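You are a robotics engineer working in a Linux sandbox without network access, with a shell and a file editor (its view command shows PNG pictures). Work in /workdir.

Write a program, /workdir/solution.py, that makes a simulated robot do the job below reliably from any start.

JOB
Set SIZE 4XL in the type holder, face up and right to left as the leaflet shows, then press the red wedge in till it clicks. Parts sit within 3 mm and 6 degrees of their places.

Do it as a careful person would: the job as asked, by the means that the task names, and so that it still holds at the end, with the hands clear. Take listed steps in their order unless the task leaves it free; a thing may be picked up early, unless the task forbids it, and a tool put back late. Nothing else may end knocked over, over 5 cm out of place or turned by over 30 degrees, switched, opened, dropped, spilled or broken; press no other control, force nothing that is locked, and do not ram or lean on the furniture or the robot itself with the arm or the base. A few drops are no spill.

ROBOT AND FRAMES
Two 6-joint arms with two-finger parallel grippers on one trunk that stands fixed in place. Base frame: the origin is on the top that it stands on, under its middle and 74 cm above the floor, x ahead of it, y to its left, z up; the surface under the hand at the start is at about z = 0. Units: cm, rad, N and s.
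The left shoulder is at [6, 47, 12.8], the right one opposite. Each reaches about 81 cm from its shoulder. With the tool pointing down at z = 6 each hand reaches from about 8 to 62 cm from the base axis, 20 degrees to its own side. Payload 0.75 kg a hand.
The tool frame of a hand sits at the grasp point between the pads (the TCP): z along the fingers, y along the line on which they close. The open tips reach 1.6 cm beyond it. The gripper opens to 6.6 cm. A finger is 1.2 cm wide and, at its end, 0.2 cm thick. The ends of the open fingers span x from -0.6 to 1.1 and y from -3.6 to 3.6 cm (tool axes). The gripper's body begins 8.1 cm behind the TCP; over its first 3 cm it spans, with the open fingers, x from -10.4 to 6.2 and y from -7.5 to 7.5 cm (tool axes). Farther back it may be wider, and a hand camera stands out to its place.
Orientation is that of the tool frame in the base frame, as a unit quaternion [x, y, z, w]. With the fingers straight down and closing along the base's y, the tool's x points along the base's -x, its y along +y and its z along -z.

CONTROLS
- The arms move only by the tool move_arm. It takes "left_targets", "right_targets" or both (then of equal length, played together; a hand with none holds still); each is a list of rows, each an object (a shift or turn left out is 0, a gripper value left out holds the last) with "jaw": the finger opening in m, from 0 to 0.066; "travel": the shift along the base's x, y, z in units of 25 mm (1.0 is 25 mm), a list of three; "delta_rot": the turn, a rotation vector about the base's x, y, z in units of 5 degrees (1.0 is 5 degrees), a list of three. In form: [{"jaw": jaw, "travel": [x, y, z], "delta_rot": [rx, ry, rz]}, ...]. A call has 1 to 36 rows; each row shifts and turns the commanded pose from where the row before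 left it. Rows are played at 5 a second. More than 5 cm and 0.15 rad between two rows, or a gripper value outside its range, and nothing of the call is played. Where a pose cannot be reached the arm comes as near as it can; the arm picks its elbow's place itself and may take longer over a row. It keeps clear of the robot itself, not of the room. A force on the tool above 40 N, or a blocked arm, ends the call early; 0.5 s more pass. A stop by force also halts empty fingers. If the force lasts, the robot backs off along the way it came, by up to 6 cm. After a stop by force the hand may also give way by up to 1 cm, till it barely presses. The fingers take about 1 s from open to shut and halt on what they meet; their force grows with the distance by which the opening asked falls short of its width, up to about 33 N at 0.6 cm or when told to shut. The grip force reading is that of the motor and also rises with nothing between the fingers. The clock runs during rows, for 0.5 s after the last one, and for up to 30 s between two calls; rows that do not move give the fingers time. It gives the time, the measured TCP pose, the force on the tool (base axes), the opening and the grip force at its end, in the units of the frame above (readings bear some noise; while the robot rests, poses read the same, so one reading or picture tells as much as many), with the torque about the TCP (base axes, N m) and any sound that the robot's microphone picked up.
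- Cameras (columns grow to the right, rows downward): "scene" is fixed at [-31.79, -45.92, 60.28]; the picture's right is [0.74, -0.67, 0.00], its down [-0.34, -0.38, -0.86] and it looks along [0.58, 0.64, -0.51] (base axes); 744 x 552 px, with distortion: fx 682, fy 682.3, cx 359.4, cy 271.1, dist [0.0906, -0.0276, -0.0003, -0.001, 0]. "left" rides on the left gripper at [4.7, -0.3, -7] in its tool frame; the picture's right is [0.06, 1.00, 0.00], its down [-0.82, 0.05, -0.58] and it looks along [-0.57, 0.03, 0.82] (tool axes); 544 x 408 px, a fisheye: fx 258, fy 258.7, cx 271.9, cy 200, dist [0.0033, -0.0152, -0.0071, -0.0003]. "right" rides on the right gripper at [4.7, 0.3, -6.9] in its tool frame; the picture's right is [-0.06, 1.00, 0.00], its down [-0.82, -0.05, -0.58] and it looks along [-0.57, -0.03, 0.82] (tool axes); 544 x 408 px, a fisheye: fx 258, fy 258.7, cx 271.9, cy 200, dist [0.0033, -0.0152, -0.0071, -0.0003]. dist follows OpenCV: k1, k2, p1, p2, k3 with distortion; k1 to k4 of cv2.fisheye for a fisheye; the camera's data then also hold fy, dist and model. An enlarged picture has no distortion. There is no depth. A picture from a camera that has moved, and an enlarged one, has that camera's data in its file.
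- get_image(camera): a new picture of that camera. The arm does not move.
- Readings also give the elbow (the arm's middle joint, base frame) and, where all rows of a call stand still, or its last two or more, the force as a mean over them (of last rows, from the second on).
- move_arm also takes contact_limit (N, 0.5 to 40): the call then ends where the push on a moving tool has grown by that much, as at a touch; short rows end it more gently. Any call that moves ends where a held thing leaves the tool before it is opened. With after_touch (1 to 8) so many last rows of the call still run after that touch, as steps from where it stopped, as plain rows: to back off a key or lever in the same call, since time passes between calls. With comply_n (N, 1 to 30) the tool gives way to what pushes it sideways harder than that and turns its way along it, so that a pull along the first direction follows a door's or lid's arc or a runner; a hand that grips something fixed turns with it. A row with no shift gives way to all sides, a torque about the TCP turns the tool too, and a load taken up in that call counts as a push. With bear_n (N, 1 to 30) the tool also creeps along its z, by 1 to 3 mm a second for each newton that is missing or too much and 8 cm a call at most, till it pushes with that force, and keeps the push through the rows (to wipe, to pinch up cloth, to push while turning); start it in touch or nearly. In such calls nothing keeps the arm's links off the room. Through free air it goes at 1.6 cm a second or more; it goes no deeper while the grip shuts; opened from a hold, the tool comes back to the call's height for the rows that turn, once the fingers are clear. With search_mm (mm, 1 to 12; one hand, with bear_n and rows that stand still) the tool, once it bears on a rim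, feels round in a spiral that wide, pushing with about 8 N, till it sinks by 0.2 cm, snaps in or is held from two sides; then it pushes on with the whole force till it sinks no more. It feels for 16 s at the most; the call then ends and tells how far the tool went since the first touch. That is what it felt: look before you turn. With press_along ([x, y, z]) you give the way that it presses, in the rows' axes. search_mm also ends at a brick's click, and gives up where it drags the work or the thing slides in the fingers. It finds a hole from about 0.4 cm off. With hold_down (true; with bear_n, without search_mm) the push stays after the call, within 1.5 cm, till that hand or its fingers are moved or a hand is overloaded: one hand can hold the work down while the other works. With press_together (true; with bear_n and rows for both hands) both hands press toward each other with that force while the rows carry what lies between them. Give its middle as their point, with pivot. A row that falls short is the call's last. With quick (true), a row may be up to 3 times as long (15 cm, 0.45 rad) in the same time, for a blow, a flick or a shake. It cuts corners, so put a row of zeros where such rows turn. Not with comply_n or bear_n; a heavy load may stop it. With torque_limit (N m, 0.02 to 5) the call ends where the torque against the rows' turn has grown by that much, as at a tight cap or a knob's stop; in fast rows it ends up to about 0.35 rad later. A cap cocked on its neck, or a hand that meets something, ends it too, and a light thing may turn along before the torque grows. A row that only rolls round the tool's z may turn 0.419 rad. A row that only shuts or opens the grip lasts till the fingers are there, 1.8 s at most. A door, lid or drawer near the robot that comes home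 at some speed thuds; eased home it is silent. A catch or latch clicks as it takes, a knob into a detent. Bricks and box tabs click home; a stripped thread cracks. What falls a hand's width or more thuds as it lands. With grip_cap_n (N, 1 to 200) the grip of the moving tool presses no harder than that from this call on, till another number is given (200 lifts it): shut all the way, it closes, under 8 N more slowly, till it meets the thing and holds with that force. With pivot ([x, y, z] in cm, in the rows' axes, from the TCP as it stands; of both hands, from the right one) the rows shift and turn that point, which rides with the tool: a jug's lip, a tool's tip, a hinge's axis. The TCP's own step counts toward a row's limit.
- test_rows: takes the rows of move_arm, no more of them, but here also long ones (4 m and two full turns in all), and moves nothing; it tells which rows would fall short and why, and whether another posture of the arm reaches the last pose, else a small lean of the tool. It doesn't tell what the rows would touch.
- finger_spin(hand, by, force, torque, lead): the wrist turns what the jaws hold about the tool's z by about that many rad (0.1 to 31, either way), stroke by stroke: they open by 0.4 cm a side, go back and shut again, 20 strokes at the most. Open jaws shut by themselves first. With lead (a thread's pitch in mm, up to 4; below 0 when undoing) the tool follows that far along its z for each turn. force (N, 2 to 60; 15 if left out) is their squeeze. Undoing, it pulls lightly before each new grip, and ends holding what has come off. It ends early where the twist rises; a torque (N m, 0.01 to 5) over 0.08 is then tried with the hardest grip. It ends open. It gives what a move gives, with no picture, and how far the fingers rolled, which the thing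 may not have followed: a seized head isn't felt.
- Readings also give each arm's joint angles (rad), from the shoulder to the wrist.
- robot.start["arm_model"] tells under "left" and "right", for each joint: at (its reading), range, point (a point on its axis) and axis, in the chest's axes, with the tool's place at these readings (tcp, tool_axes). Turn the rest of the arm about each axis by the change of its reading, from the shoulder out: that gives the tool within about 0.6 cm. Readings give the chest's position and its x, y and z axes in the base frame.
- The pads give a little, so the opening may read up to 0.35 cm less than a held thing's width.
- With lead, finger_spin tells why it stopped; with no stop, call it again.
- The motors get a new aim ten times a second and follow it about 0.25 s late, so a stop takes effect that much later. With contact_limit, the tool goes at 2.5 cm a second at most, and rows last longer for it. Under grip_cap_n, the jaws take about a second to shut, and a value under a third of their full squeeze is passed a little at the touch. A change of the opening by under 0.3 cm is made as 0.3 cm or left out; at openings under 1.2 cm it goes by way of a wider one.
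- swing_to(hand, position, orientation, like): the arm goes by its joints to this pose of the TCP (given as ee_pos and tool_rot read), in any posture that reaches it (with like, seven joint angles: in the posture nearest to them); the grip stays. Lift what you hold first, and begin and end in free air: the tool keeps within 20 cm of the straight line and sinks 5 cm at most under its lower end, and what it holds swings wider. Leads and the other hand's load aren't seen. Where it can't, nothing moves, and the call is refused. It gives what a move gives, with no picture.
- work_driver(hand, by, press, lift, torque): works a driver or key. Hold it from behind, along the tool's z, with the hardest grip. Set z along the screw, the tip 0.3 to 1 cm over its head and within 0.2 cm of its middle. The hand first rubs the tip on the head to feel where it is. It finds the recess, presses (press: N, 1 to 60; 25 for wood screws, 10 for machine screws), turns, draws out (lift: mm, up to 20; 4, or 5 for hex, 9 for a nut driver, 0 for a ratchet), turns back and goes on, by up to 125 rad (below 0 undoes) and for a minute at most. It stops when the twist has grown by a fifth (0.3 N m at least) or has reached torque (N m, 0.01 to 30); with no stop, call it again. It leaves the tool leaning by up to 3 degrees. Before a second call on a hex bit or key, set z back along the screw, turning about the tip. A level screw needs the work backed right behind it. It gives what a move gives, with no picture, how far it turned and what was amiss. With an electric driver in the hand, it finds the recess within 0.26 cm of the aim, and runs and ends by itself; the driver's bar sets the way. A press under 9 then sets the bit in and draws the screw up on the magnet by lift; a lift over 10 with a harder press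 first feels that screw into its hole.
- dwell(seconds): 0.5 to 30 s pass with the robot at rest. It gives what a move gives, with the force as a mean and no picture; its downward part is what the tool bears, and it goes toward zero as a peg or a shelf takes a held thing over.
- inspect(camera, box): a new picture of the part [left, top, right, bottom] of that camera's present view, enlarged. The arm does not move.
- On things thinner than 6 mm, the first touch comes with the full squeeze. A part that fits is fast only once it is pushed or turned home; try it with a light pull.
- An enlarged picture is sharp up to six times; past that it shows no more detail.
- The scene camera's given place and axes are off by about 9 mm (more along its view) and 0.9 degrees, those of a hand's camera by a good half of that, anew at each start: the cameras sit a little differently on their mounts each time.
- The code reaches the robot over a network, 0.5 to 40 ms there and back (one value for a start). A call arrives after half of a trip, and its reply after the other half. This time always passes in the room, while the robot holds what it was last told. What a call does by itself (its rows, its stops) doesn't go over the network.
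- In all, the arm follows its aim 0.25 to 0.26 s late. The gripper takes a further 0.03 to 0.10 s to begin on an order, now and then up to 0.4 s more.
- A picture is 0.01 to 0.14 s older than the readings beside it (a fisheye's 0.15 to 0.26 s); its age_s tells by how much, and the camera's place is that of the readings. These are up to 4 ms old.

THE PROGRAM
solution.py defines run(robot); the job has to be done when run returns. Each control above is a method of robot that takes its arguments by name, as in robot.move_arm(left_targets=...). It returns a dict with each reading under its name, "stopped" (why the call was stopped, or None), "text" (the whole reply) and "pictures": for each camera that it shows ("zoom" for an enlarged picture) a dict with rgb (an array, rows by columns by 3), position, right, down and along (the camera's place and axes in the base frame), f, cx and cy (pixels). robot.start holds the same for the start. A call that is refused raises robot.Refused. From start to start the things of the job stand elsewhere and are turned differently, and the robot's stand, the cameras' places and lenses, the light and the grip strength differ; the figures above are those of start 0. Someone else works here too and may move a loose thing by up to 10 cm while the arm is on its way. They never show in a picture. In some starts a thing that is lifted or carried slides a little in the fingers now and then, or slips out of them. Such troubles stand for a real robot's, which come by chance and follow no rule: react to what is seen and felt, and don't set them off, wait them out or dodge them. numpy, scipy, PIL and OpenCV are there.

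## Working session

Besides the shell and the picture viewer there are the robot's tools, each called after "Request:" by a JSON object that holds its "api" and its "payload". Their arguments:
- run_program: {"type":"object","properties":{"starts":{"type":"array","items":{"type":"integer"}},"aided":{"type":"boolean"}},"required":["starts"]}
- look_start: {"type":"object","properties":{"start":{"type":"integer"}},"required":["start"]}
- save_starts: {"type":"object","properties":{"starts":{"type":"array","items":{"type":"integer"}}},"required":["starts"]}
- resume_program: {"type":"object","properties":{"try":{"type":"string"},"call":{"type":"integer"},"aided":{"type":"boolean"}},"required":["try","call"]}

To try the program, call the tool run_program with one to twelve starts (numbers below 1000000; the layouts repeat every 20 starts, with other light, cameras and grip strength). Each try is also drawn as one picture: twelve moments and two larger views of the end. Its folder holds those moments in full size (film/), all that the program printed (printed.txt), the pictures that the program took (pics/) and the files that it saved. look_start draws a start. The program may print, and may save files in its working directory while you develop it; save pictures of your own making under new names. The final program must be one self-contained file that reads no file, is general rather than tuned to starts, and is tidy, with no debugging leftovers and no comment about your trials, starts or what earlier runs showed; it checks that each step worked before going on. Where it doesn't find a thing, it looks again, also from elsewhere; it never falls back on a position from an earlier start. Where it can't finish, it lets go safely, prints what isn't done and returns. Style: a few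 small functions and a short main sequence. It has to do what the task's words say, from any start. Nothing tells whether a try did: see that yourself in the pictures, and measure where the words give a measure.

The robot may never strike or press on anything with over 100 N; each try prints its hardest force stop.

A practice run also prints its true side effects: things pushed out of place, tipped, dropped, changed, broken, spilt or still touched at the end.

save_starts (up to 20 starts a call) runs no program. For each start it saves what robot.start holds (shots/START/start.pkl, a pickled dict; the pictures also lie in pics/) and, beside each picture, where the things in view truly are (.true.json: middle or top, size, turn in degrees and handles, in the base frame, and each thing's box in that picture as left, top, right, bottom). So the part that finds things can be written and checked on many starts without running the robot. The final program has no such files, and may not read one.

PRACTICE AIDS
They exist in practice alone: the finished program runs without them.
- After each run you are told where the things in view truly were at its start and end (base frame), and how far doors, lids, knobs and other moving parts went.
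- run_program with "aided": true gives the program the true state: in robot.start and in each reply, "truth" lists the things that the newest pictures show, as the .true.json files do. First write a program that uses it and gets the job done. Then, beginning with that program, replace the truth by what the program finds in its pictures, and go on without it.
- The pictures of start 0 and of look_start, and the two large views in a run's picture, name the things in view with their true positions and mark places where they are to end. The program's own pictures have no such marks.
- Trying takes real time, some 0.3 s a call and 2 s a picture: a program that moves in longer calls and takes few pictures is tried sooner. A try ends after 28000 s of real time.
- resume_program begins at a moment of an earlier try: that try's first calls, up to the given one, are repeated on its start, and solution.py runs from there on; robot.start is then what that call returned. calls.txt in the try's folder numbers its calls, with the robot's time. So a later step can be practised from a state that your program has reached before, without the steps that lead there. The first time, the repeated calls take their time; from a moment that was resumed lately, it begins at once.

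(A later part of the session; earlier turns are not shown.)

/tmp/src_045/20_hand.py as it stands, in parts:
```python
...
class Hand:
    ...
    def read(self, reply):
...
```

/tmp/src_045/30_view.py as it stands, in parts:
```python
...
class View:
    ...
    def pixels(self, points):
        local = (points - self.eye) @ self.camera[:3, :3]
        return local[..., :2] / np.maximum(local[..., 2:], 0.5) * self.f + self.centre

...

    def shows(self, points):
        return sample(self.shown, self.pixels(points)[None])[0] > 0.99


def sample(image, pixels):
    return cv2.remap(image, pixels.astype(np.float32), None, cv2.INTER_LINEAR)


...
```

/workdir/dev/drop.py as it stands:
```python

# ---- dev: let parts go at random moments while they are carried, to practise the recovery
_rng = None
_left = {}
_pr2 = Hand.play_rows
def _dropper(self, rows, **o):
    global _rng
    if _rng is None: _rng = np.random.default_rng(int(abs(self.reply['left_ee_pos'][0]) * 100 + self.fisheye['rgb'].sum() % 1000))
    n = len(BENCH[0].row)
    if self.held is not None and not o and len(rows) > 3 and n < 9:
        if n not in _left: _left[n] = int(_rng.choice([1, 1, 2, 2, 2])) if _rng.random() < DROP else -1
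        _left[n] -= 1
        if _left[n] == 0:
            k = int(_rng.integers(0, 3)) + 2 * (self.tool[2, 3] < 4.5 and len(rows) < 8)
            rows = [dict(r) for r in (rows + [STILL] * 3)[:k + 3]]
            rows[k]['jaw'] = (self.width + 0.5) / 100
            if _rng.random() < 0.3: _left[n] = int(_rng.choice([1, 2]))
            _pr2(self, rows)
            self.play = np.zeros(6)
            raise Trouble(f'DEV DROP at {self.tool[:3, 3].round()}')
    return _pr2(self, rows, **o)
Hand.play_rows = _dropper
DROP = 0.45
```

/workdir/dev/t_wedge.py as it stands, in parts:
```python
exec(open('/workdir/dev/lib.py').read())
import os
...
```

```bash
cd /workdir; python - <<'E'
p='src/30_view.py'; s=open(p).read()
s=s.replace('''
    def shows(self, points):
        return sample(self.shown, self.pixels(points)[None])[0] > 0.99
''','')
open(p,'w').write(s)
p='dev/lib.py'; s=open(p).read()
s=s.replace("NAME={","View.shows=lambda self,points: sample(self.shown, self.pixels(points)[None])[0] > 0.99\nNAME={",1)
open(p,'w').write(s)
E
grep -n "shows" dev/debug.py dev/drop.py; dev/final.sh; sed -n 1,30p src/30_view.py | head -30; python -c "import solution"
```

```text
lines 1608 longest 119
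unused ['_', '__init__', 'run']
[]

# ---------------------------------------------------------------- pictures

Match = collections.namedtuple("Match", "frame share merit")    # share: of the edges that agree with the picture


class View:
    """An enlarged picture with its camera, and a mask of what is hidden in it."""

    def __init__(self, picture, camera):
        self.rgb, self.f = picture["rgb"], picture["f"]
        self.centre = np.array([picture["cx"], picture["cy"]])
        self.camera, self.eye = camera, camera[:3, 3]
        self.logs = cv2.GaussianBlur(np.log(self.rgb.astype(np.float32) + 20), (0, 0), 0.8)
        self.shown = np.ones(self.rgb.shape[:2], np.float32)

    def pixels(self, points):
        local = (points - self.eye) @ self.camera[:3, :3]
        return local[..., :2] / np.maximum(local[..., 2:], 0.5) * self.f + self.centre

    def hide(self, corners):
        """Mask what a convex body covers."""
        hull = cv2.convexHull(self.pixels(corners).astype(np.int32))
        cv2.fillConvexPoly(self.shown, hull, 0)
        cv2.polylines(self.shown, [hull], True, 0, 7)


def sample(image, pixels):
    return cv2.remap(image, pixels.astype(np.float32), None, cv2.INTER_LINEAR)
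```

Request:
{"api": "run_program", "payload": {"starts": [60,62,63,64,66,67]}}

```text
start 60: the program ran to its end; ended at 913 s after 572 calls; force stops 0; side effects: none; picture: runs/046_start60/film.png
truly, at the start (base frame, cm): letter s type middle [33.0, -24.3, 1.2], turned -104.0 degrees; letter i type middle [42.0, 26.6, 1.2], turned -101.0 degrees; letter z type middle [18.9, -9.3, 1.2], turned 29.0 degrees; letter e type middle [39.5, 36.1, 1.2], turned 9.0 degrees; blank type middle [39.4, 30.0, 1.0], turned 103.0 degrees; figure four type middle [37.5, -11.5, 1.2], turned 95.0 degrees; letter x type middle [17.9, 35.4, 2.4], turned -108.0 degrees; letter l type middle [28.7, -14.0, 1.2], turned -75.0 degrees; locking wedge middle [15.7, 9.7, 2.0], turned -42.0 degrees; type stick middle [32.5, 30.5, 0.9], turned -90.0 degrees; letter t type middle [32.5, -8.3, 2.4], turned -90.0 degrees; type stick middle [32.5, -12.5, 0.9], turned -90.0 degrees; type stick middle [23.0, -12.5, 0.9], turned -90.0 degrees; type leaflet middle [56.7, 10.0, 13.3], turned -89.0 degrees; sample label middle [39.0, 9.0, 0.1], turned -87.0 degrees; letter m type middle [16.6, 31.4, 2.4], turned -108.0 degrees
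truly, at the end (base frame, cm): letter s type middle [28.5, 4.1, 5.8], turned -90.0 degrees; letter i type middle [28.5, 5.1, 5.8], turned 90.0 degrees; letter z type middle [28.5, 6.1, 5.8], turned 90.0 degrees; letter e type middle [28.5, 7.3, 5.8], turned -90.0 degrees; blank type middle [28.5, 8.3, 5.6], turned -90.0 degrees; figure four type middle [28.5, 9.4, 5.8], turned -90.0 degrees; letter x type middle [28.5, 10.8, 5.8], turned 90.0 degrees; letter l type middle [28.5, 12.0, 5.8], turned -90.0 degrees; locking wedge middle [28.5, 13.7, 6.6], turned -90.0 degrees; letter m type middle [16.6, 31.4, 2.4], turned -108.0 degrees; type stick middle [16.6, 31.4, 0.9], turned -108.0 degrees; edge guide middle [22.2, -43.0, 1.0], turned 0.0 degrees; type stick middle [32.5, 30.5, 0.9], turned -90.0 degrees; parts block middle [32.0, -44.8, 1.8], turned -90.0 degrees; pivot pin middle [32.0, -49.3, 2.8], turned -90.0 degrees; thumb nut middle [22.0, -50.5, 1.2], turned -90.0 degrees
S: it is not where it was
The row is set and the wedge has clicked.

start 62: the program ran to its end; ended at 1218 s after 748 calls; force stops 0; side effects: none; picture: runs/046_start62/film.png
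truly, at the start (base frame, cm): letter s type middle [30.4, -32.7, 1.2], turned -57.0 degrees; letter i type middle [40.0, 11.4, 1.2], turned -140.0 degrees; letter z type middle [29.3, -11.1, 1.2], turned -76.0 degrees; letter e type middle [34.7, 29.2, 1.2], turned -167.0 degrees; blank type middle [33.0, 18.1, 1.0], turned -20.0 degrees; figure four type middle [40.8, -26.5, 2.4], turned -35.0 degrees; letter x type middle [24.0, 25.9, 1.2], turned -164.0 degrees; letter l type middle [18.6, -19.9, 1.2], turned -176.0 degrees; locking wedge middle [17.7, 6.4, 2.0], turned 16.0 degrees; letter m type middle [28.0, 20.5, 2.4], turned -90.0 degrees; type stick middle [37.5, 20.5, 0.9], turned -90.0 degrees; type stick middle [28.7, -19.0, 0.9], turned -112.0 degrees; type stick middle [28.0, 20.5, 0.9], turned -90.0 degrees; letter t type middle [42.8, -20.1, 2.4], turned -108.0 degrees; sample label middle [44.0, -1.0, 0.1], turned -87.0 degrees; type stick middle [41.5, -24.1, 0.9], turned -108.0 degrees
truly, at the end (base frame, cm): letter s type middle [33.5, -5.9, 5.8], turned -90.0 degrees; letter i type middle [33.5, -4.9, 5.8], turned -90.0 degrees; letter z type middle [33.5, -3.9, 5.8], turned -90.0 degrees; letter e type middle [33.5, -2.8, 5.8], turned -90.0 degrees; blank type middle [33.5, -1.7, 5.6], turned 90.0 degrees; figure four type middle [33.5, -0.6, 5.8], turned -90.0 degrees; letter x type middle [33.5, 0.8, 5.8], turned 90.0 degrees; letter l type middle [33.5, 2.1, 5.8], turned -90.0 degrees; locking wedge middle [33.5, 3.6, 6.6], turned -90.0 degrees; letter m type middle [28.0, 20.5, 2.4], turned -90.0 degrees; type stick middle [28.0, 20.5, 0.9], turned -90.0 degrees; type stick middle [29.6, -19.6, 0.9], turned -122.0 degrees; lower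 die middle [37.0, -50.3, 3.7], turned -90.0 degrees; type stick middle [37.5, 20.5, 0.9], turned -90.0 degrees; edge guide middle [27.2, -53.0, 1.0], turned 0.0 degrees; press ram middle [37.0, -54.8, 5.8], turned -90.0 degrees
Z: stopped in row 5 (right hand): the held thing left the tool; the commanded pose is now the measured one
Z: stopped in row 25 (right hand): the held thing left the tool; the commanded pose is now the measured one
wedge: stopped in row 6 (left hand): the held thing left the tool; the commanded pose is now the measured one
wedge: it is not where it was
The row is set and the wedge has clicked.

start 63: the program ran to its end; ended at 870 s after 554 calls; force stops 0; side effects: none; picture: runs/046_start63/film.png
truly, at the start (base frame, cm): letter s type middle [39.7, -28.3, 1.2], turned 43.0 degrees; letter i type middle [36.4, 22.6, 1.2], turned 161.0 degrees; letter z type middle [27.5, -10.2, 1.2], turned -64.0 degrees; letter e type middle [30.4, 28.9, 2.4], turned 84.0 degrees; blank type middle [29.9, 24.8, 2.2], turned -96.0 degrees; figure four type middle [39.7, -16.8, 1.2], turned 156.0 degrees; letter x type middle [14.7, 28.3, 1.2], turned -141.0 degrees; letter l type middle [26.8, -20.6, 1.2], turned -165.0 degrees; locking wedge middle [15.5, 2.4, 2.0], turned -144.0 degrees; letter t type middle [32.5, -13.3, 2.4], turned -90.0 degrees; letter m type middle [23.0, 25.5, 2.4], turned -90.0 degrees; type stick middle [29.9, 24.8, 0.9], turned -96.0 degrees; type stick middle [32.5, -17.5, 0.9], turned -90.0 degrees; type stick middle [23.0, 25.5, 0.9], turned -90.0 degrees; sample label middle [39.0, 4.0, 0.1], turned -87.0 degrees; type stick middle [23.0, -17.5, 0.9], turned -90.0 degrees
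truly, at the end (base frame, cm): letter s type middle [28.5, -0.9, 5.8], turned -90.0 degrees; letter i type middle [28.5, 0.1, 5.8], turned 90.0 degrees; letter z type middle [28.5, 1.1, 5.8], turned -90.0 degrees; letter e type middle [28.5, 2.3, 5.8], turned -90.0 degrees; blank type middle [28.5, 3.3, 5.6], turned 90.0 degrees; figure four type middle [28.5, 4.5, 5.8], turned -90.0 degrees; letter x type middle [28.5, 5.8, 5.8], turned 90.0 degrees; letter l type middle [28.5, 7.1, 5.8], turned -90.0 degrees; locking wedge middle [28.5, 8.7, 6.6], turned -90.0 degrees; letter m type middle [23.0, 25.5, 2.4], turned -90.0 degrees; type stick middle [23.0, 25.5, 0.9], turned -90.0 degrees; type stick middle [29.9, 24.8, 0.9], turned -96.0 degrees; lower die middle [32.0, -45.3, 3.7], turned -90.0 degrees; press ram middle [32.0, -49.8, 5.8], turned -90.0 degrees; type stick middle [23.0, -17.5, 0.9], turned -90.0 degrees; edge guide middle [22.2, -48.0, 1.0], turned 0.0 degrees
S: stopped in row 6 (right hand): the held thing left the tool; the commanded pose is now the measured one
The row is set and the wedge has clicked.

start 64: the program ran to its end; ended at 821 s after 538 calls; force stops 0; side effects: none; picture: runs/046_start64/film.png
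truly, at the start (base frame, cm): letter s type middle [25.7, -27.8, 1.2], turned 9.0 degrees; letter i type middle [28.8, 21.1, 1.2], turned 46.0 degrees; letter z type middle [13.3, -15.4, 1.2], turned -40.0 degrees; letter e type middle [38.3, 30.2, 1.2], turned -28.0 degrees; blank type middle [28.9, 25.7, 1.0], turned 144.0 degrees; figure four type middle [31.5, -20.3, 2.4], turned 97.0 degrees; letter x type middle [16.2, 30.7, 2.4], turned -119.0 degrees; letter l type middle [18.2, -25.1, 1.2], turned 20.0 degrees; locking wedge middle [12.3, 16.1, 2.0], turned -89.0 degrees; type stick middle [32.5, 25.5, 0.9], turned -90.0 degrees; sample label middle [39.0, 4.0, 0.1], turned -87.0 degrees; letter t type middle [31.0, -16.2, 2.4], turned -83.0 degrees; type stick middle [23.0, -17.5, 0.9], turned -90.0 degrees; type leaflet middle [54.0, 6.6, 13.3], turned -87.0 degrees; type stick middle [31.5, -20.3, 0.9], turned -83.0 degrees; letter m type middle [14.2, 27.0, 2.4], turned -119.0 degrees
truly, at the end (base frame, cm): letter s type middle [28.5, -0.9, 5.8], turned -90.0 degrees; letter i type middle [28.5, 0.1, 5.8], turned -90.0 degrees; letter z type middle [28.5, 1.1, 5.8], turned 90.0 degrees; letter e type middle [28.5, 2.3, 5.8], turned -90.0 degrees; blank type middle [28.5, 3.3, 5.6], turned 90.0 degrees; figure four type middle [28.5, 4.5, 5.8], turned -90.0 degrees; letter x type middle [28.5, 5.8, 5.8], turned 90.0 degrees; letter l type middle [28.5, 7.1, 5.8], turned -90.0 degrees; locking wedge middle [28.5, 8.6, 6.6], turned -90.0 degrees; letter m type middle [14.2, 27.1, 2.4], turned -119.0 degrees; type stick middle [14.2, 27.1, 0.9], turned -119.0 degrees; lower die middle [32.0, -45.3, 3.7], turned -90.0 degrees; press ram middle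 [32.0, -49.8, 5.8], turned -90.0 degrees; type stick middle [32.6, 25.4, 0.9], turned -90.0 degrees; type stick middle [23.0, -17.5, 0.9], turned -90.0 degrees; edge guide middle [22.2, -48.0, 1.0], turned 0.0 degrees
S: it is not where it was
blank: the fingers did not get down to it
The row is set and the wedge has clicked.

start 66: the program ran to its end; ended at 863 s after 516 calls; force stops 0; side effects: none; picture: runs/046_start66/film.png
truly, at the start (base frame, cm): letter s type middle [41.6, -34.1, 1.2], turned -4.0 degrees; letter i type middle [40.7, 8.3, 1.2], turned -126.0 degrees; letter z type middle [28.0, -13.9, 1.2], turned 15.0 degrees; letter e type middle [41.2, 25.6, 1.2], turned 16.0 degrees; blank type middle [42.0, 19.1, 1.0], turned 178.0 degrees; figure four type middle [46.6, -22.8, 1.2], turned 83.0 degrees; letter x type middle [31.9, 28.5, 1.2], turned 107.0 degrees; letter l type middle [31.9, -27.9, 1.2], turned -65.0 degrees; locking wedge middle [16.4, 6.8, 2.0], turned -14.0 degrees; letter m type middle [28.0, 20.5, 2.4], turned -90.0 degrees; letter t type middle [37.5, -18.3, 2.4], turned -90.0 degrees; type stick middle [28.0, 20.5, 0.9], turned -90.0 degrees; type stick middle [37.5, 20.5, 0.9], turned -90.0 degrees; type stick middle [28.0, -22.5, 0.9], turned -90.0 degrees; type stick middle [37.5, -22.5, 0.9], turned -90.0 degrees; sample label middle [44.0, -1.0, 0.1], turned -87.0 degrees
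truly, at the end (base frame, cm): letter s type middle [33.5, -5.9, 5.8], turned -90.0 degrees; letter i type middle [33.5, -4.9, 5.8], turned -90.0 degrees; letter z type middle [33.5, -3.9, 5.8], turned -90.0 degrees; letter e type middle [33.5, -2.7, 5.8], turned -90.0 degrees; blank type middle [33.5, -1.7, 5.6], turned -90.0 degrees; figure four type middle [33.5, -0.6, 5.8], turned -91.0 degrees; letter x type middle [33.5, 0.8, 5.8], turned 89.0 degrees; letter l type middle [33.5, 2.1, 5.8], turned -89.0 degrees; locking wedge middle [33.5, 3.7, 6.6], turned 90.0 degrees; letter m type middle [28.0, 20.5, 2.4], turned -90.0 degrees; type stick middle [28.0, -22.5, 0.9], turned -90.0 degrees; type stick middle [28.0, 20.5, 0.9], turned -90.0 degrees; type stick middle [37.5, -22.5, 0.9], turned -90.0 degrees; type stick middle [37.5, 20.5, 0.9], turned -90.0 degrees; letter t type middle [37.5, -18.3, 2.4], turned -90.0 degrees; lower die middle [37.0, -50.3, 3.7], turned -90.0 degrees
The row is set and the wedge has clicked.

start 67: the program ran to its end; ended at 871 s after 568 calls; force stops 0; side effects: none; picture: runs/046_start67/film.png
truly, at the start (base frame, cm): letter s type middle [27.4, -22.1, 1.2], turned -35.0 degrees; letter i type middle [36.8, 21.7, 1.2], turned 27.0 degrees; letter z type middle [17.0, 0.3, 1.2], turned 87.0 degrees; letter e type middle [40.5, 34.8, 1.2], turned -132.0 degrees; blank type middle [33.2, 33.7, 2.2], turned -110.0 degrees; figure four type middle [28.0, -13.5, 1.2], turned -14.0 degrees; letter x type middle [24.3, 41.6, 1.2], turned 118.0 degrees; letter l type middle [19.6, -13.7, 1.2], turned -153.0 degrees; locking wedge middle [11.5, 10.7, 2.0], turned 21.0 degrees; press ram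 middle [32.0, -44.8, 5.8], turned -90.0 degrees; pivot pin middle [32.0, -49.3, 2.8], turned -90.0 degrees; lower die middle [32.0, -40.3, 3.7], turned -90.0 degrees; parts block middle [32.0, -44.8, 1.8], turned -90.0 degrees; thumb nut middle [22.0, -50.5, 1.2], turned -90.0 degrees; edge guide middle [22.2, -43.0, 1.0], turned 0.0 degrees; press leaflet middle [57.9, -68.0, 13.3], turned -90.0 degrees
truly, at the end (base frame, cm): letter s type middle [28.5, 4.1, 5.8], turned -90.0 degrees; letter i type middle [28.5, 5.1, 5.8], turned -90.0 degrees; letter z type middle [28.5, 6.1, 5.8], turned -90.0 degrees; letter e type middle [28.5, 7.2, 5.8], turned -90.0 degrees; blank type middle [28.5, 8.3, 5.6], turned 90.0 degrees; figure four type middle [28.5, 9.4, 5.8], turned -90.0 degrees; letter x type middle [28.5, 10.8, 5.8], turned 90.0 degrees; letter l type middle [28.5, 12.1, 5.8], turned -90.0 degrees; locking wedge middle [28.5, 13.6, 6.6], turned 90.0 degrees; letter m type middle [23.0, 30.5, 2.4], turned -90.0 degrees; type stick middle [23.0, 30.5, 0.9], turned -90.0 degrees; edge guide middle [22.2, -43.0, 1.0], turned 0.0 degrees; type stick middle [33.2, 33.7, 0.9], turned -110.0 degrees; parts block middle [32.0, -44.8, 1.8], turned -90.0 degrees; pivot pin middle [32.0, -49.3, 2.8], turned -90.0 degrees; thumb nut middle [22.0, -50.5, 1.2], turned -90.0 degrees
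4: it is not where it was
L: stopped in row 16 (right hand): the held thing left the tool; the commanded pose is now the measured one
The row is set and the wedge has clicked.
```

View /workdir/runs/046_start62/film.png

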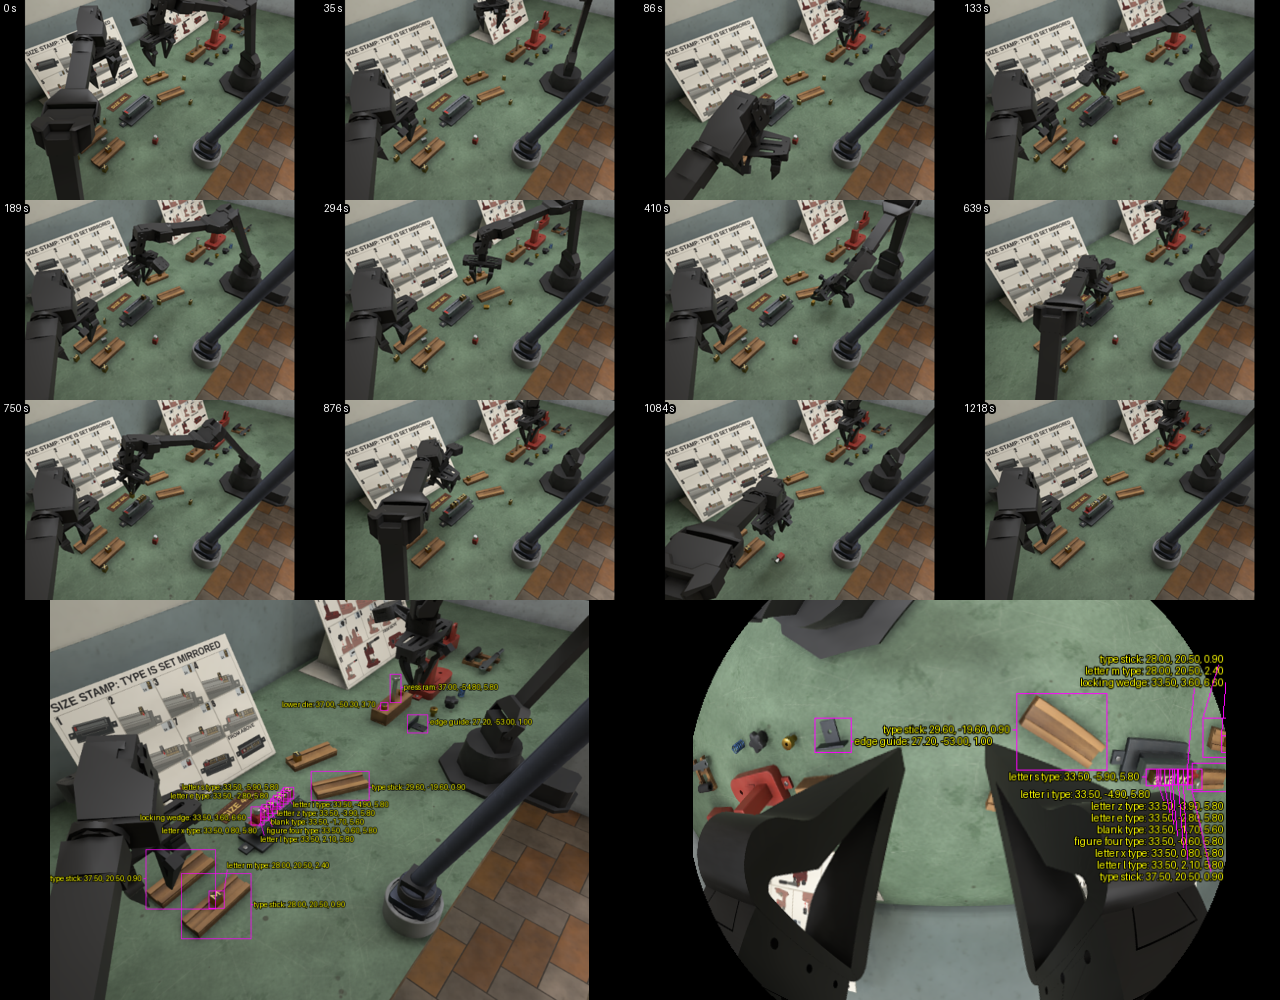

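Request:
{"api": "run_program", "payload": {"starts": [68,69,70,71,72,73]}}

```text
start 68: the program ran to its end; ended at 1035 s after 647 calls; force stops 0; side effects: none; picture: runs/047_start68/film.png
truly, at the start (base frame, cm): letter s type middle [32.8, -23.5, 1.2], turned -141.0 degrees; letter i type middle [32.8, 19.4, 0.9], turned -98.0 degrees; letter z type middle [28.8, -3.8, 1.2], turned -73.0 degrees; letter e type middle [33.3, 37.2, 1.2], turned -116.0 degrees; blank type middle [32.8, 31.8, 1.0], turned 141.0 degrees; figure four type middle [35.4, -17.6, 2.4], turned 91.0 degrees; letter x type middle [20.2, 28.6, 1.2], turned 9.0 degrees; letter l type middle [21.1, -12.3, 1.2], turned 142.0 degrees; locking wedge middle [27.0, 19.6, 2.0], turned -34.0 degrees; letter t type middle [36.7, -8.2, 2.4], turned -98.0 degrees; type stick middle [28.0, -12.5, 0.9], turned -90.0 degrees; type stick middle [36.1, -12.4, 0.9], turned -98.0 degrees; type stick middle [37.5, 30.5, 0.9], turned -90.0 degrees; sample label middle [44.0, 9.0, 0.1], turned -87.0 degrees; letter m type middle [19.6, 20.7, 2.4], turned -112.0 degrees; type stick middle [19.6, 20.7, 0.9], turned -112.0 degrees
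truly, at the end (base frame, cm): letter s type middle [33.5, 4.1, 5.8], turned -90.0 degrees; letter i type middle [33.5, 5.1, 5.8], turned -90.0 degrees; letter z type middle [33.5, 6.1, 5.8], turned 90.0 degrees; letter e type middle [33.5, 7.3, 5.8], turned -90.0 degrees; blank type middle [33.5, 8.3, 5.6], turned -90.0 degrees; figure four type middle [33.5, 9.4, 5.8], turned -90.0 degrees; letter x type middle [33.5, 10.8, 5.8], turned -90.0 degrees; letter l type middle [33.5, 12.0, 5.8], turned -90.0 degrees; locking wedge middle [33.5, 13.7, 6.6], turned 90.0 degrees; letter m type middle [19.7, 20.7, 2.4], turned -112.0 degrees; press ram middle [37.0, -44.8, 5.8], turned -90.0 degrees; edge guide middle [27.2, -43.0, 1.0], turned 0.0 degrees; lower die middle [37.0, -40.3, 3.7], turned -90.0 degrees; type stick middle [19.7, 20.6, 0.9], turned -111.0 degrees; type stick middle [37.5, 30.5, 0.9], turned -90.0 degrees; thumb nut middle [27.0, -50.5, 1.2], turned -90.0 degrees
The row is set and the wedge has clicked.

start 69: the program ran to its end; ended at 845 s after 551 calls; force stops 0; side effects: none; picture: runs/047_start69/film.png
truly, at the start (base frame, cm): letter s type middle [30.4, -35.8, 1.2], turned 135.0 degrees; letter i type middle [26.5, 7.3, 1.2], turned 85.0 degrees; letter z type middle [13.8, -21.3, 1.2], turned -14.0 degrees; letter e type middle [26.7, 25.9, 1.2], turned -61.0 degrees; blank type middle [23.0, 19.4, 1.0], turned -82.0 degrees; figure four type middle [31.0, -32.5, 1.2], turned -169.0 degrees; letter x type middle [12.4, 22.9, 1.2], turned 32.0 degrees; letter l type middle [12.7, -32.0, 1.2], turned -99.0 degrees; locking wedge middle [18.1, 4.1, 2.0], turned 51.0 degrees; letter t type middle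 [27.5, -23.3, 2.4], turned -90.0 degrees; type stick middle [26.3, 16.7, 0.9], turned -98.0 degrees; type stick middle [27.5, -27.5, 0.9], turned -90.0 degrees; type leaflet middle [50.1, -7.5, 13.3], turned -91.0 degrees; sample label middle [34.0, -6.0, 0.1], turned -87.0 degrees; letter m type middle [18.0, 15.5, 2.4], turned -90.0 degrees; type stick middle [18.0, 15.5, 0.9], turned -90.0 degrees
truly, at the end (base frame, cm): letter s type middle [23.5, -10.9, 5.8], turned -90.0 degrees; letter i type middle [23.5, -9.9, 5.8], turned 90.0 degrees; letter z type middle [23.5, -8.9, 5.8], turned -90.0 degrees; letter e type middle [23.5, -7.8, 5.8], turned -90.0 degrees; blank type middle [23.5, -6.7, 5.6], turned -90.0 degrees; figure four type middle [23.5, -5.6, 5.8], turned -90.0 degrees; letter x type middle [23.5, -4.2, 5.8], turned 90.0 degrees; letter l type middle [23.5, -2.9, 5.8], turned -88.0 degrees; locking wedge middle [23.5, -1.4, 6.6], turned -90.0 degrees; type stick middle [16.4, -32.7, 0.9], turned -113.0 degrees; letter t type middle [27.5, -23.3, 2.4], turned -90.0 degrees; type stick middle [27.5, -27.5, 0.9], turned -90.0 degrees; letter m type middle [18.0, 15.5, 2.4], turned -90.0 degrees; type stick middle [26.5, 16.4, 0.9], turned -98.0 degrees; type stick middle [18.0, 15.5, 0.9], turned -90.0 degrees; lower die middle [27.0, -55.3, 3.7], turned -90.0 degrees
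blank: the fingers did not get down to it
blank: the fingers did not get down to it
X: it is not where it was
The row is set and the wedge has clicked.

start 70: the program ran to its end; ended at 802 s after 502 calls; force stops 0; side effects: none; picture: runs/047_start70/film.png
truly, at the start (base frame, cm): letter s type middle [34.0, -24.2, 2.4], turned -98.0 degrees; letter i type middle [33.5, 15.5, 1.2], turned -14.0 degrees; letter z type middle [8.0, -18.7, 1.2], turned -31.0 degrees; letter e type middle [36.0, 25.8, 1.2], turned 8.0 degrees; blank type middle [34.7, 22.5, 1.0], turned 79.0 degrees; figure four type middle [34.5, -20.1, 2.4], turned 82.0 degrees; letter x type middle [20.6, 33.0, 1.2], turned 138.0 degrees; letter l type middle [9.7, -24.2, 1.2], turned -157.0 degrees; locking wedge middle [15.6, 8.2, 2.0], turned -36.0 degrees; letter t type middle [35.1, -15.9, 2.4], turned -98.0 degrees; type leaflet middle [49.8, -3.1, 13.3], turned -88.0 degrees; type stick middle [27.5, 20.5, 0.9], turned -90.0 degrees; sample label middle [34.0, -1.0, 0.1], turned -87.0 degrees; type stick middle [34.5, -20.1, 0.9], turned -98.0 degrees; letter m type middle [18.0, 20.5, 2.4], turned -90.0 degrees; type stick middle [18.0, 20.5, 0.9], turned -90.0 degrees
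truly, at the end (base frame, cm): letter s type middle [23.5, -5.9, 5.8], turned -90.0 degrees; letter i type middle [23.5, -4.9, 5.8], turned -90.0 degrees; letter z type middle [23.5, -3.9, 5.8], turned -90.0 degrees; letter e type middle [23.5, -2.7, 5.8], turned -90.0 degrees; blank type middle [23.5, -1.7, 5.6], turned -90.0 degrees; figure four type middle [23.5, -0.6, 5.8], turned -90.0 degrees; letter x type middle [23.5, 0.8, 5.8], turned 90.0 degrees; letter l type middle [23.5, 2.0, 5.8], turned -90.0 degrees; locking wedge middle [23.5, 3.7, 6.6], turned 90.0 degrees; letter m type middle [18.0, 20.5, 2.4], turned -90.0 degrees; type stick middle [18.0, -22.5, 0.9], turned -90.0 degrees; type stick middle [18.0, 20.5, 0.9], turned -90.0 degrees; lower die middle [27.0, -50.3, 3.7], turned -90.0 degrees; type stick middle [27.5, 20.5, 0.9], turned -90.0 degrees; press ram middle [27.0, -54.8, 5.8], turned -90.0 degrees; type stick middle [34.5, -20.1, 0.9], turned -98.0 degrees
The row is set and the wedge has clicked.

start 71: the program ran to its end; ended at 706 s after 467 calls; force stops 0; side effects: none; picture: runs/047_start71/film.png
truly, at the start (base frame, cm): letter s type middle [33.4, -30.7, 1.2], turned 143.0 degrees; letter i type middle [33.8, 12.7, 1.2], turned -109.0 degrees; letter z type middle [19.4, -12.4, 1.2], turned 102.0 degrees; letter e type middle [32.8, 28.6, 1.2], turned 9.0 degrees; blank type middle [33.5, 15.8, 1.0], turned 177.0 degrees; figure four type middle [33.8, -24.1, 1.2], turned -67.0 degrees; letter x type middle [30.6, 33.4, 1.2], turned -55.0 degrees; letter l type middle [24.2, -23.2, 1.2], turned -76.0 degrees; locking wedge middle [25.3, 10.1, 2.0], turned -112.0 degrees; letter m type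 middle [28.0, 20.5, 2.4], turned -90.0 degrees; type stick middle [28.0, 20.5, 0.9], turned -90.0 degrees; type stick middle [37.5, 20.5, 0.9], turned -90.0 degrees; letter t type middle [37.5, -18.3, 2.4], turned -90.0 degrees; type stick middle [37.5, -22.5, 0.9], turned -90.0 degrees; type stick middle [28.0, -22.5, 0.9], turned -90.0 degrees; sample label middle [44.0, -1.0, 0.1], turned -87.0 degrees
truly, at the end (base frame, cm): letter s type middle [33.5, -5.9, 5.8], turned -90.0 degrees; letter i type middle [33.5, -4.9, 5.8], turned -90.0 degrees; letter z type middle [33.5, -3.9, 5.8], turned 90.0 degrees; letter e type middle [33.5, -2.7, 5.8], turned -90.0 degrees; blank type middle [33.5, -1.7, 5.6], turned -90.0 degrees; figure four type middle [33.5, -0.6, 5.8], turned -90.0 degrees; letter x type middle [33.5, 0.8, 5.8], turned -90.0 degrees; letter l type middle [33.5, 2.0, 5.8], turned -90.0 degrees; locking wedge middle [33.5, 3.7, 6.6], turned 90.0 degrees; letter m type middle [28.0, 20.5, 2.4], turned -90.0 degrees; type stick middle [28.0, -22.4, 0.9], turned -90.0 degrees; type stick middle [28.0, 20.5, 0.9], turned -90.0 degrees; type stick middle [37.5, -22.4, 0.9], turned -90.0 degrees; letter t type middle [37.4, -18.2, 2.4], turned -88.0 degrees; lower die middle [37.0, -50.3, 3.7], turned -90.0 degrees; type stick middle [37.5, 20.5, 0.9], turned -90.0 degrees
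The row is set and the wedge has clicked.

start 72: the program ran to its end; ended at 680 s after 452 calls; force stops 0; side effects: none; picture: runs/047_start72/film.png
truly, at the start (base frame, cm): letter s type middle [32.8, -25.7, 1.2], turned -168.0 degrees; letter i type middle [41.1, 21.7, 1.2], turned -42.0 degrees; letter z type middle [22.2, -7.6, 1.2], turned -109.0 degrees; letter e type middle [45.1, 34.3, 1.2], turned -33.0 degrees; blank type middle [44.0, 25.1, 1.0], turned 146.0 degrees; figure four type middle [32.8, -18.1, 1.2], turned 56.0 degrees; letter x type middle [27.1, 34.0, 1.2], turned -102.0 degrees; letter l type middle [18.5, -18.0, 1.2], turned -62.0 degrees; locking wedge middle [25.4, 11.9, 2.0], turned -77.0 degrees; letter t type middle [37.5, -13.3, 2.4], turned -90.0 degrees; type stick middle [37.5, -17.5, 0.9], turned -90.0 degrees; type stick middle [28.0, -17.5, 0.9], turned -90.0 degrees; sample label middle [44.0, 4.0, 0.1], turned -87.0 degrees; type leaflet middle [59.8, -0.2, 13.3], turned -88.0 degrees; letter m type middle [28.0, 25.5, 2.4], turned -90.0 degrees; type stick middle [28.0, 25.5, 0.9], turned -90.0 degrees
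truly, at the end (base frame, cm): letter s type middle [33.5, -0.9, 5.8], turned -90.0 degrees; letter i type middle [33.5, 0.1, 5.8], turned 90.0 degrees; letter z type middle [33.5, 1.2, 5.8], turned -90.0 degrees; letter e type middle [33.5, 2.4, 5.8], turned -90.0 degrees; blank type middle [33.5, 3.4, 5.6], turned 90.0 degrees; figure four type middle [33.5, 4.5, 5.8], turned -90.0 degrees; letter x type middle [33.5, 5.9, 5.8], turned 90.0 degrees; letter l type middle [33.5, 7.1, 5.8], turned -90.0 degrees; locking wedge middle [33.5, 8.7, 6.6], turned -90.0 degrees; letter m type middle [28.0, 25.5, 2.4], turned -90.0 degrees; type stick middle [28.0, 25.5, 0.9], turned -90.0 degrees; edge guide middle [27.2, -48.0, 1.0], turned 0.0 degrees; type stick middle [37.5, 25.5, 0.9], turned -90.0 degrees; type stick middle [28.0, -17.5, 0.9], turned -90.0 degrees; parts block middle [37.0, -49.8, 1.8], turned -90.0 degrees; thumb nut middle [27.0, -55.5, 1.2], turned -90.0 degrees
The row is set and the wedge has clicked.

start 73: the program ran to its end; ended at 775 s after 497 calls; force stops 0; side effects: none; picture: runs/047_start73/film.png
truly, at the start (base frame, cm): letter s type middle [21.7, -32.4, 1.2], turned 73.0 degrees; letter i type middle [29.2, 12.9, 1.2], turned 78.0 degrees; letter z type middle [11.8, -16.4, 1.2], turned 35.0 degrees; letter e type middle [31.9, 25.4, 1.2], turned 70.0 degrees; blank type middle [34.5, 20.0, 1.0], turned 19.0 degrees; figure four type middle [22.9, -25.2, 1.2], turned -12.0 degrees; letter x type middle [18.7, 31.0, 1.2], turned -28.0 degrees; letter l type middle [7.8, -20.1, 1.2], turned 148.0 degrees; locking wedge middle [12.0, 1.3, 2.0], turned -172.0 degrees; letter t type middle [27.5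, -18.3, 2.4], turned -90.0 degrees; type stick middle [27.5, -22.5, 0.9], turned -90.0 degrees; type leaflet middle [50.4, 6.6, 13.3], turned -97.0 degrees; sample label middle [34.0, -1.0, 0.1], turned -87.0 degrees; type stick middle [28.3, 24.2, 0.9], turned -103.0 degrees; type stick middle [18.0, -22.5, 0.9], turned -90.0 degrees; letter m type middle [18.0, 20.5, 2.4], turned -90.0 degrees
truly, at the end (base frame, cm): letter s type middle [23.5, -5.9, 5.8], turned -90.0 degrees; letter i type middle [23.5, -4.9, 5.8], turned -90.0 degrees; letter z type middle [23.5, -3.9, 5.8], turned -90.0 degrees; letter e type middle [23.5, -2.7, 5.8], turned -90.0 degrees; blank type middle [23.5, -1.7, 5.6], turned -90.0 degrees; figure four type middle [23.5, -0.6, 5.8], turned -90.0 degrees; letter x type middle [23.5, 0.8, 5.8], turned -90.0 degrees; letter l type middle [23.5, 2.0, 5.8], turned -90.0 degrees; locking wedge middle [23.5, 3.6, 6.6], turned 90.0 degrees; letter m type middle [18.0, 20.5, 2.4], turned -90.0 degrees; type stick middle [28.3, 24.1, 0.9], turned -102.0 degrees; type stick middle [18.0, -22.5, 0.9], turned -90.0 degrees; type stick middle [27.5, -22.5, 0.9], turned -90.0 degrees; lower die middle [27.0, -50.3, 3.7], turned -90.0 degrees; type stick middle [18.0, 20.5, 0.9], turned -90.0 degrees; letter t type middle [27.5, -18.3, 2.4], turned -90.0 degrees
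The row is set and the wedge has clicked.
```

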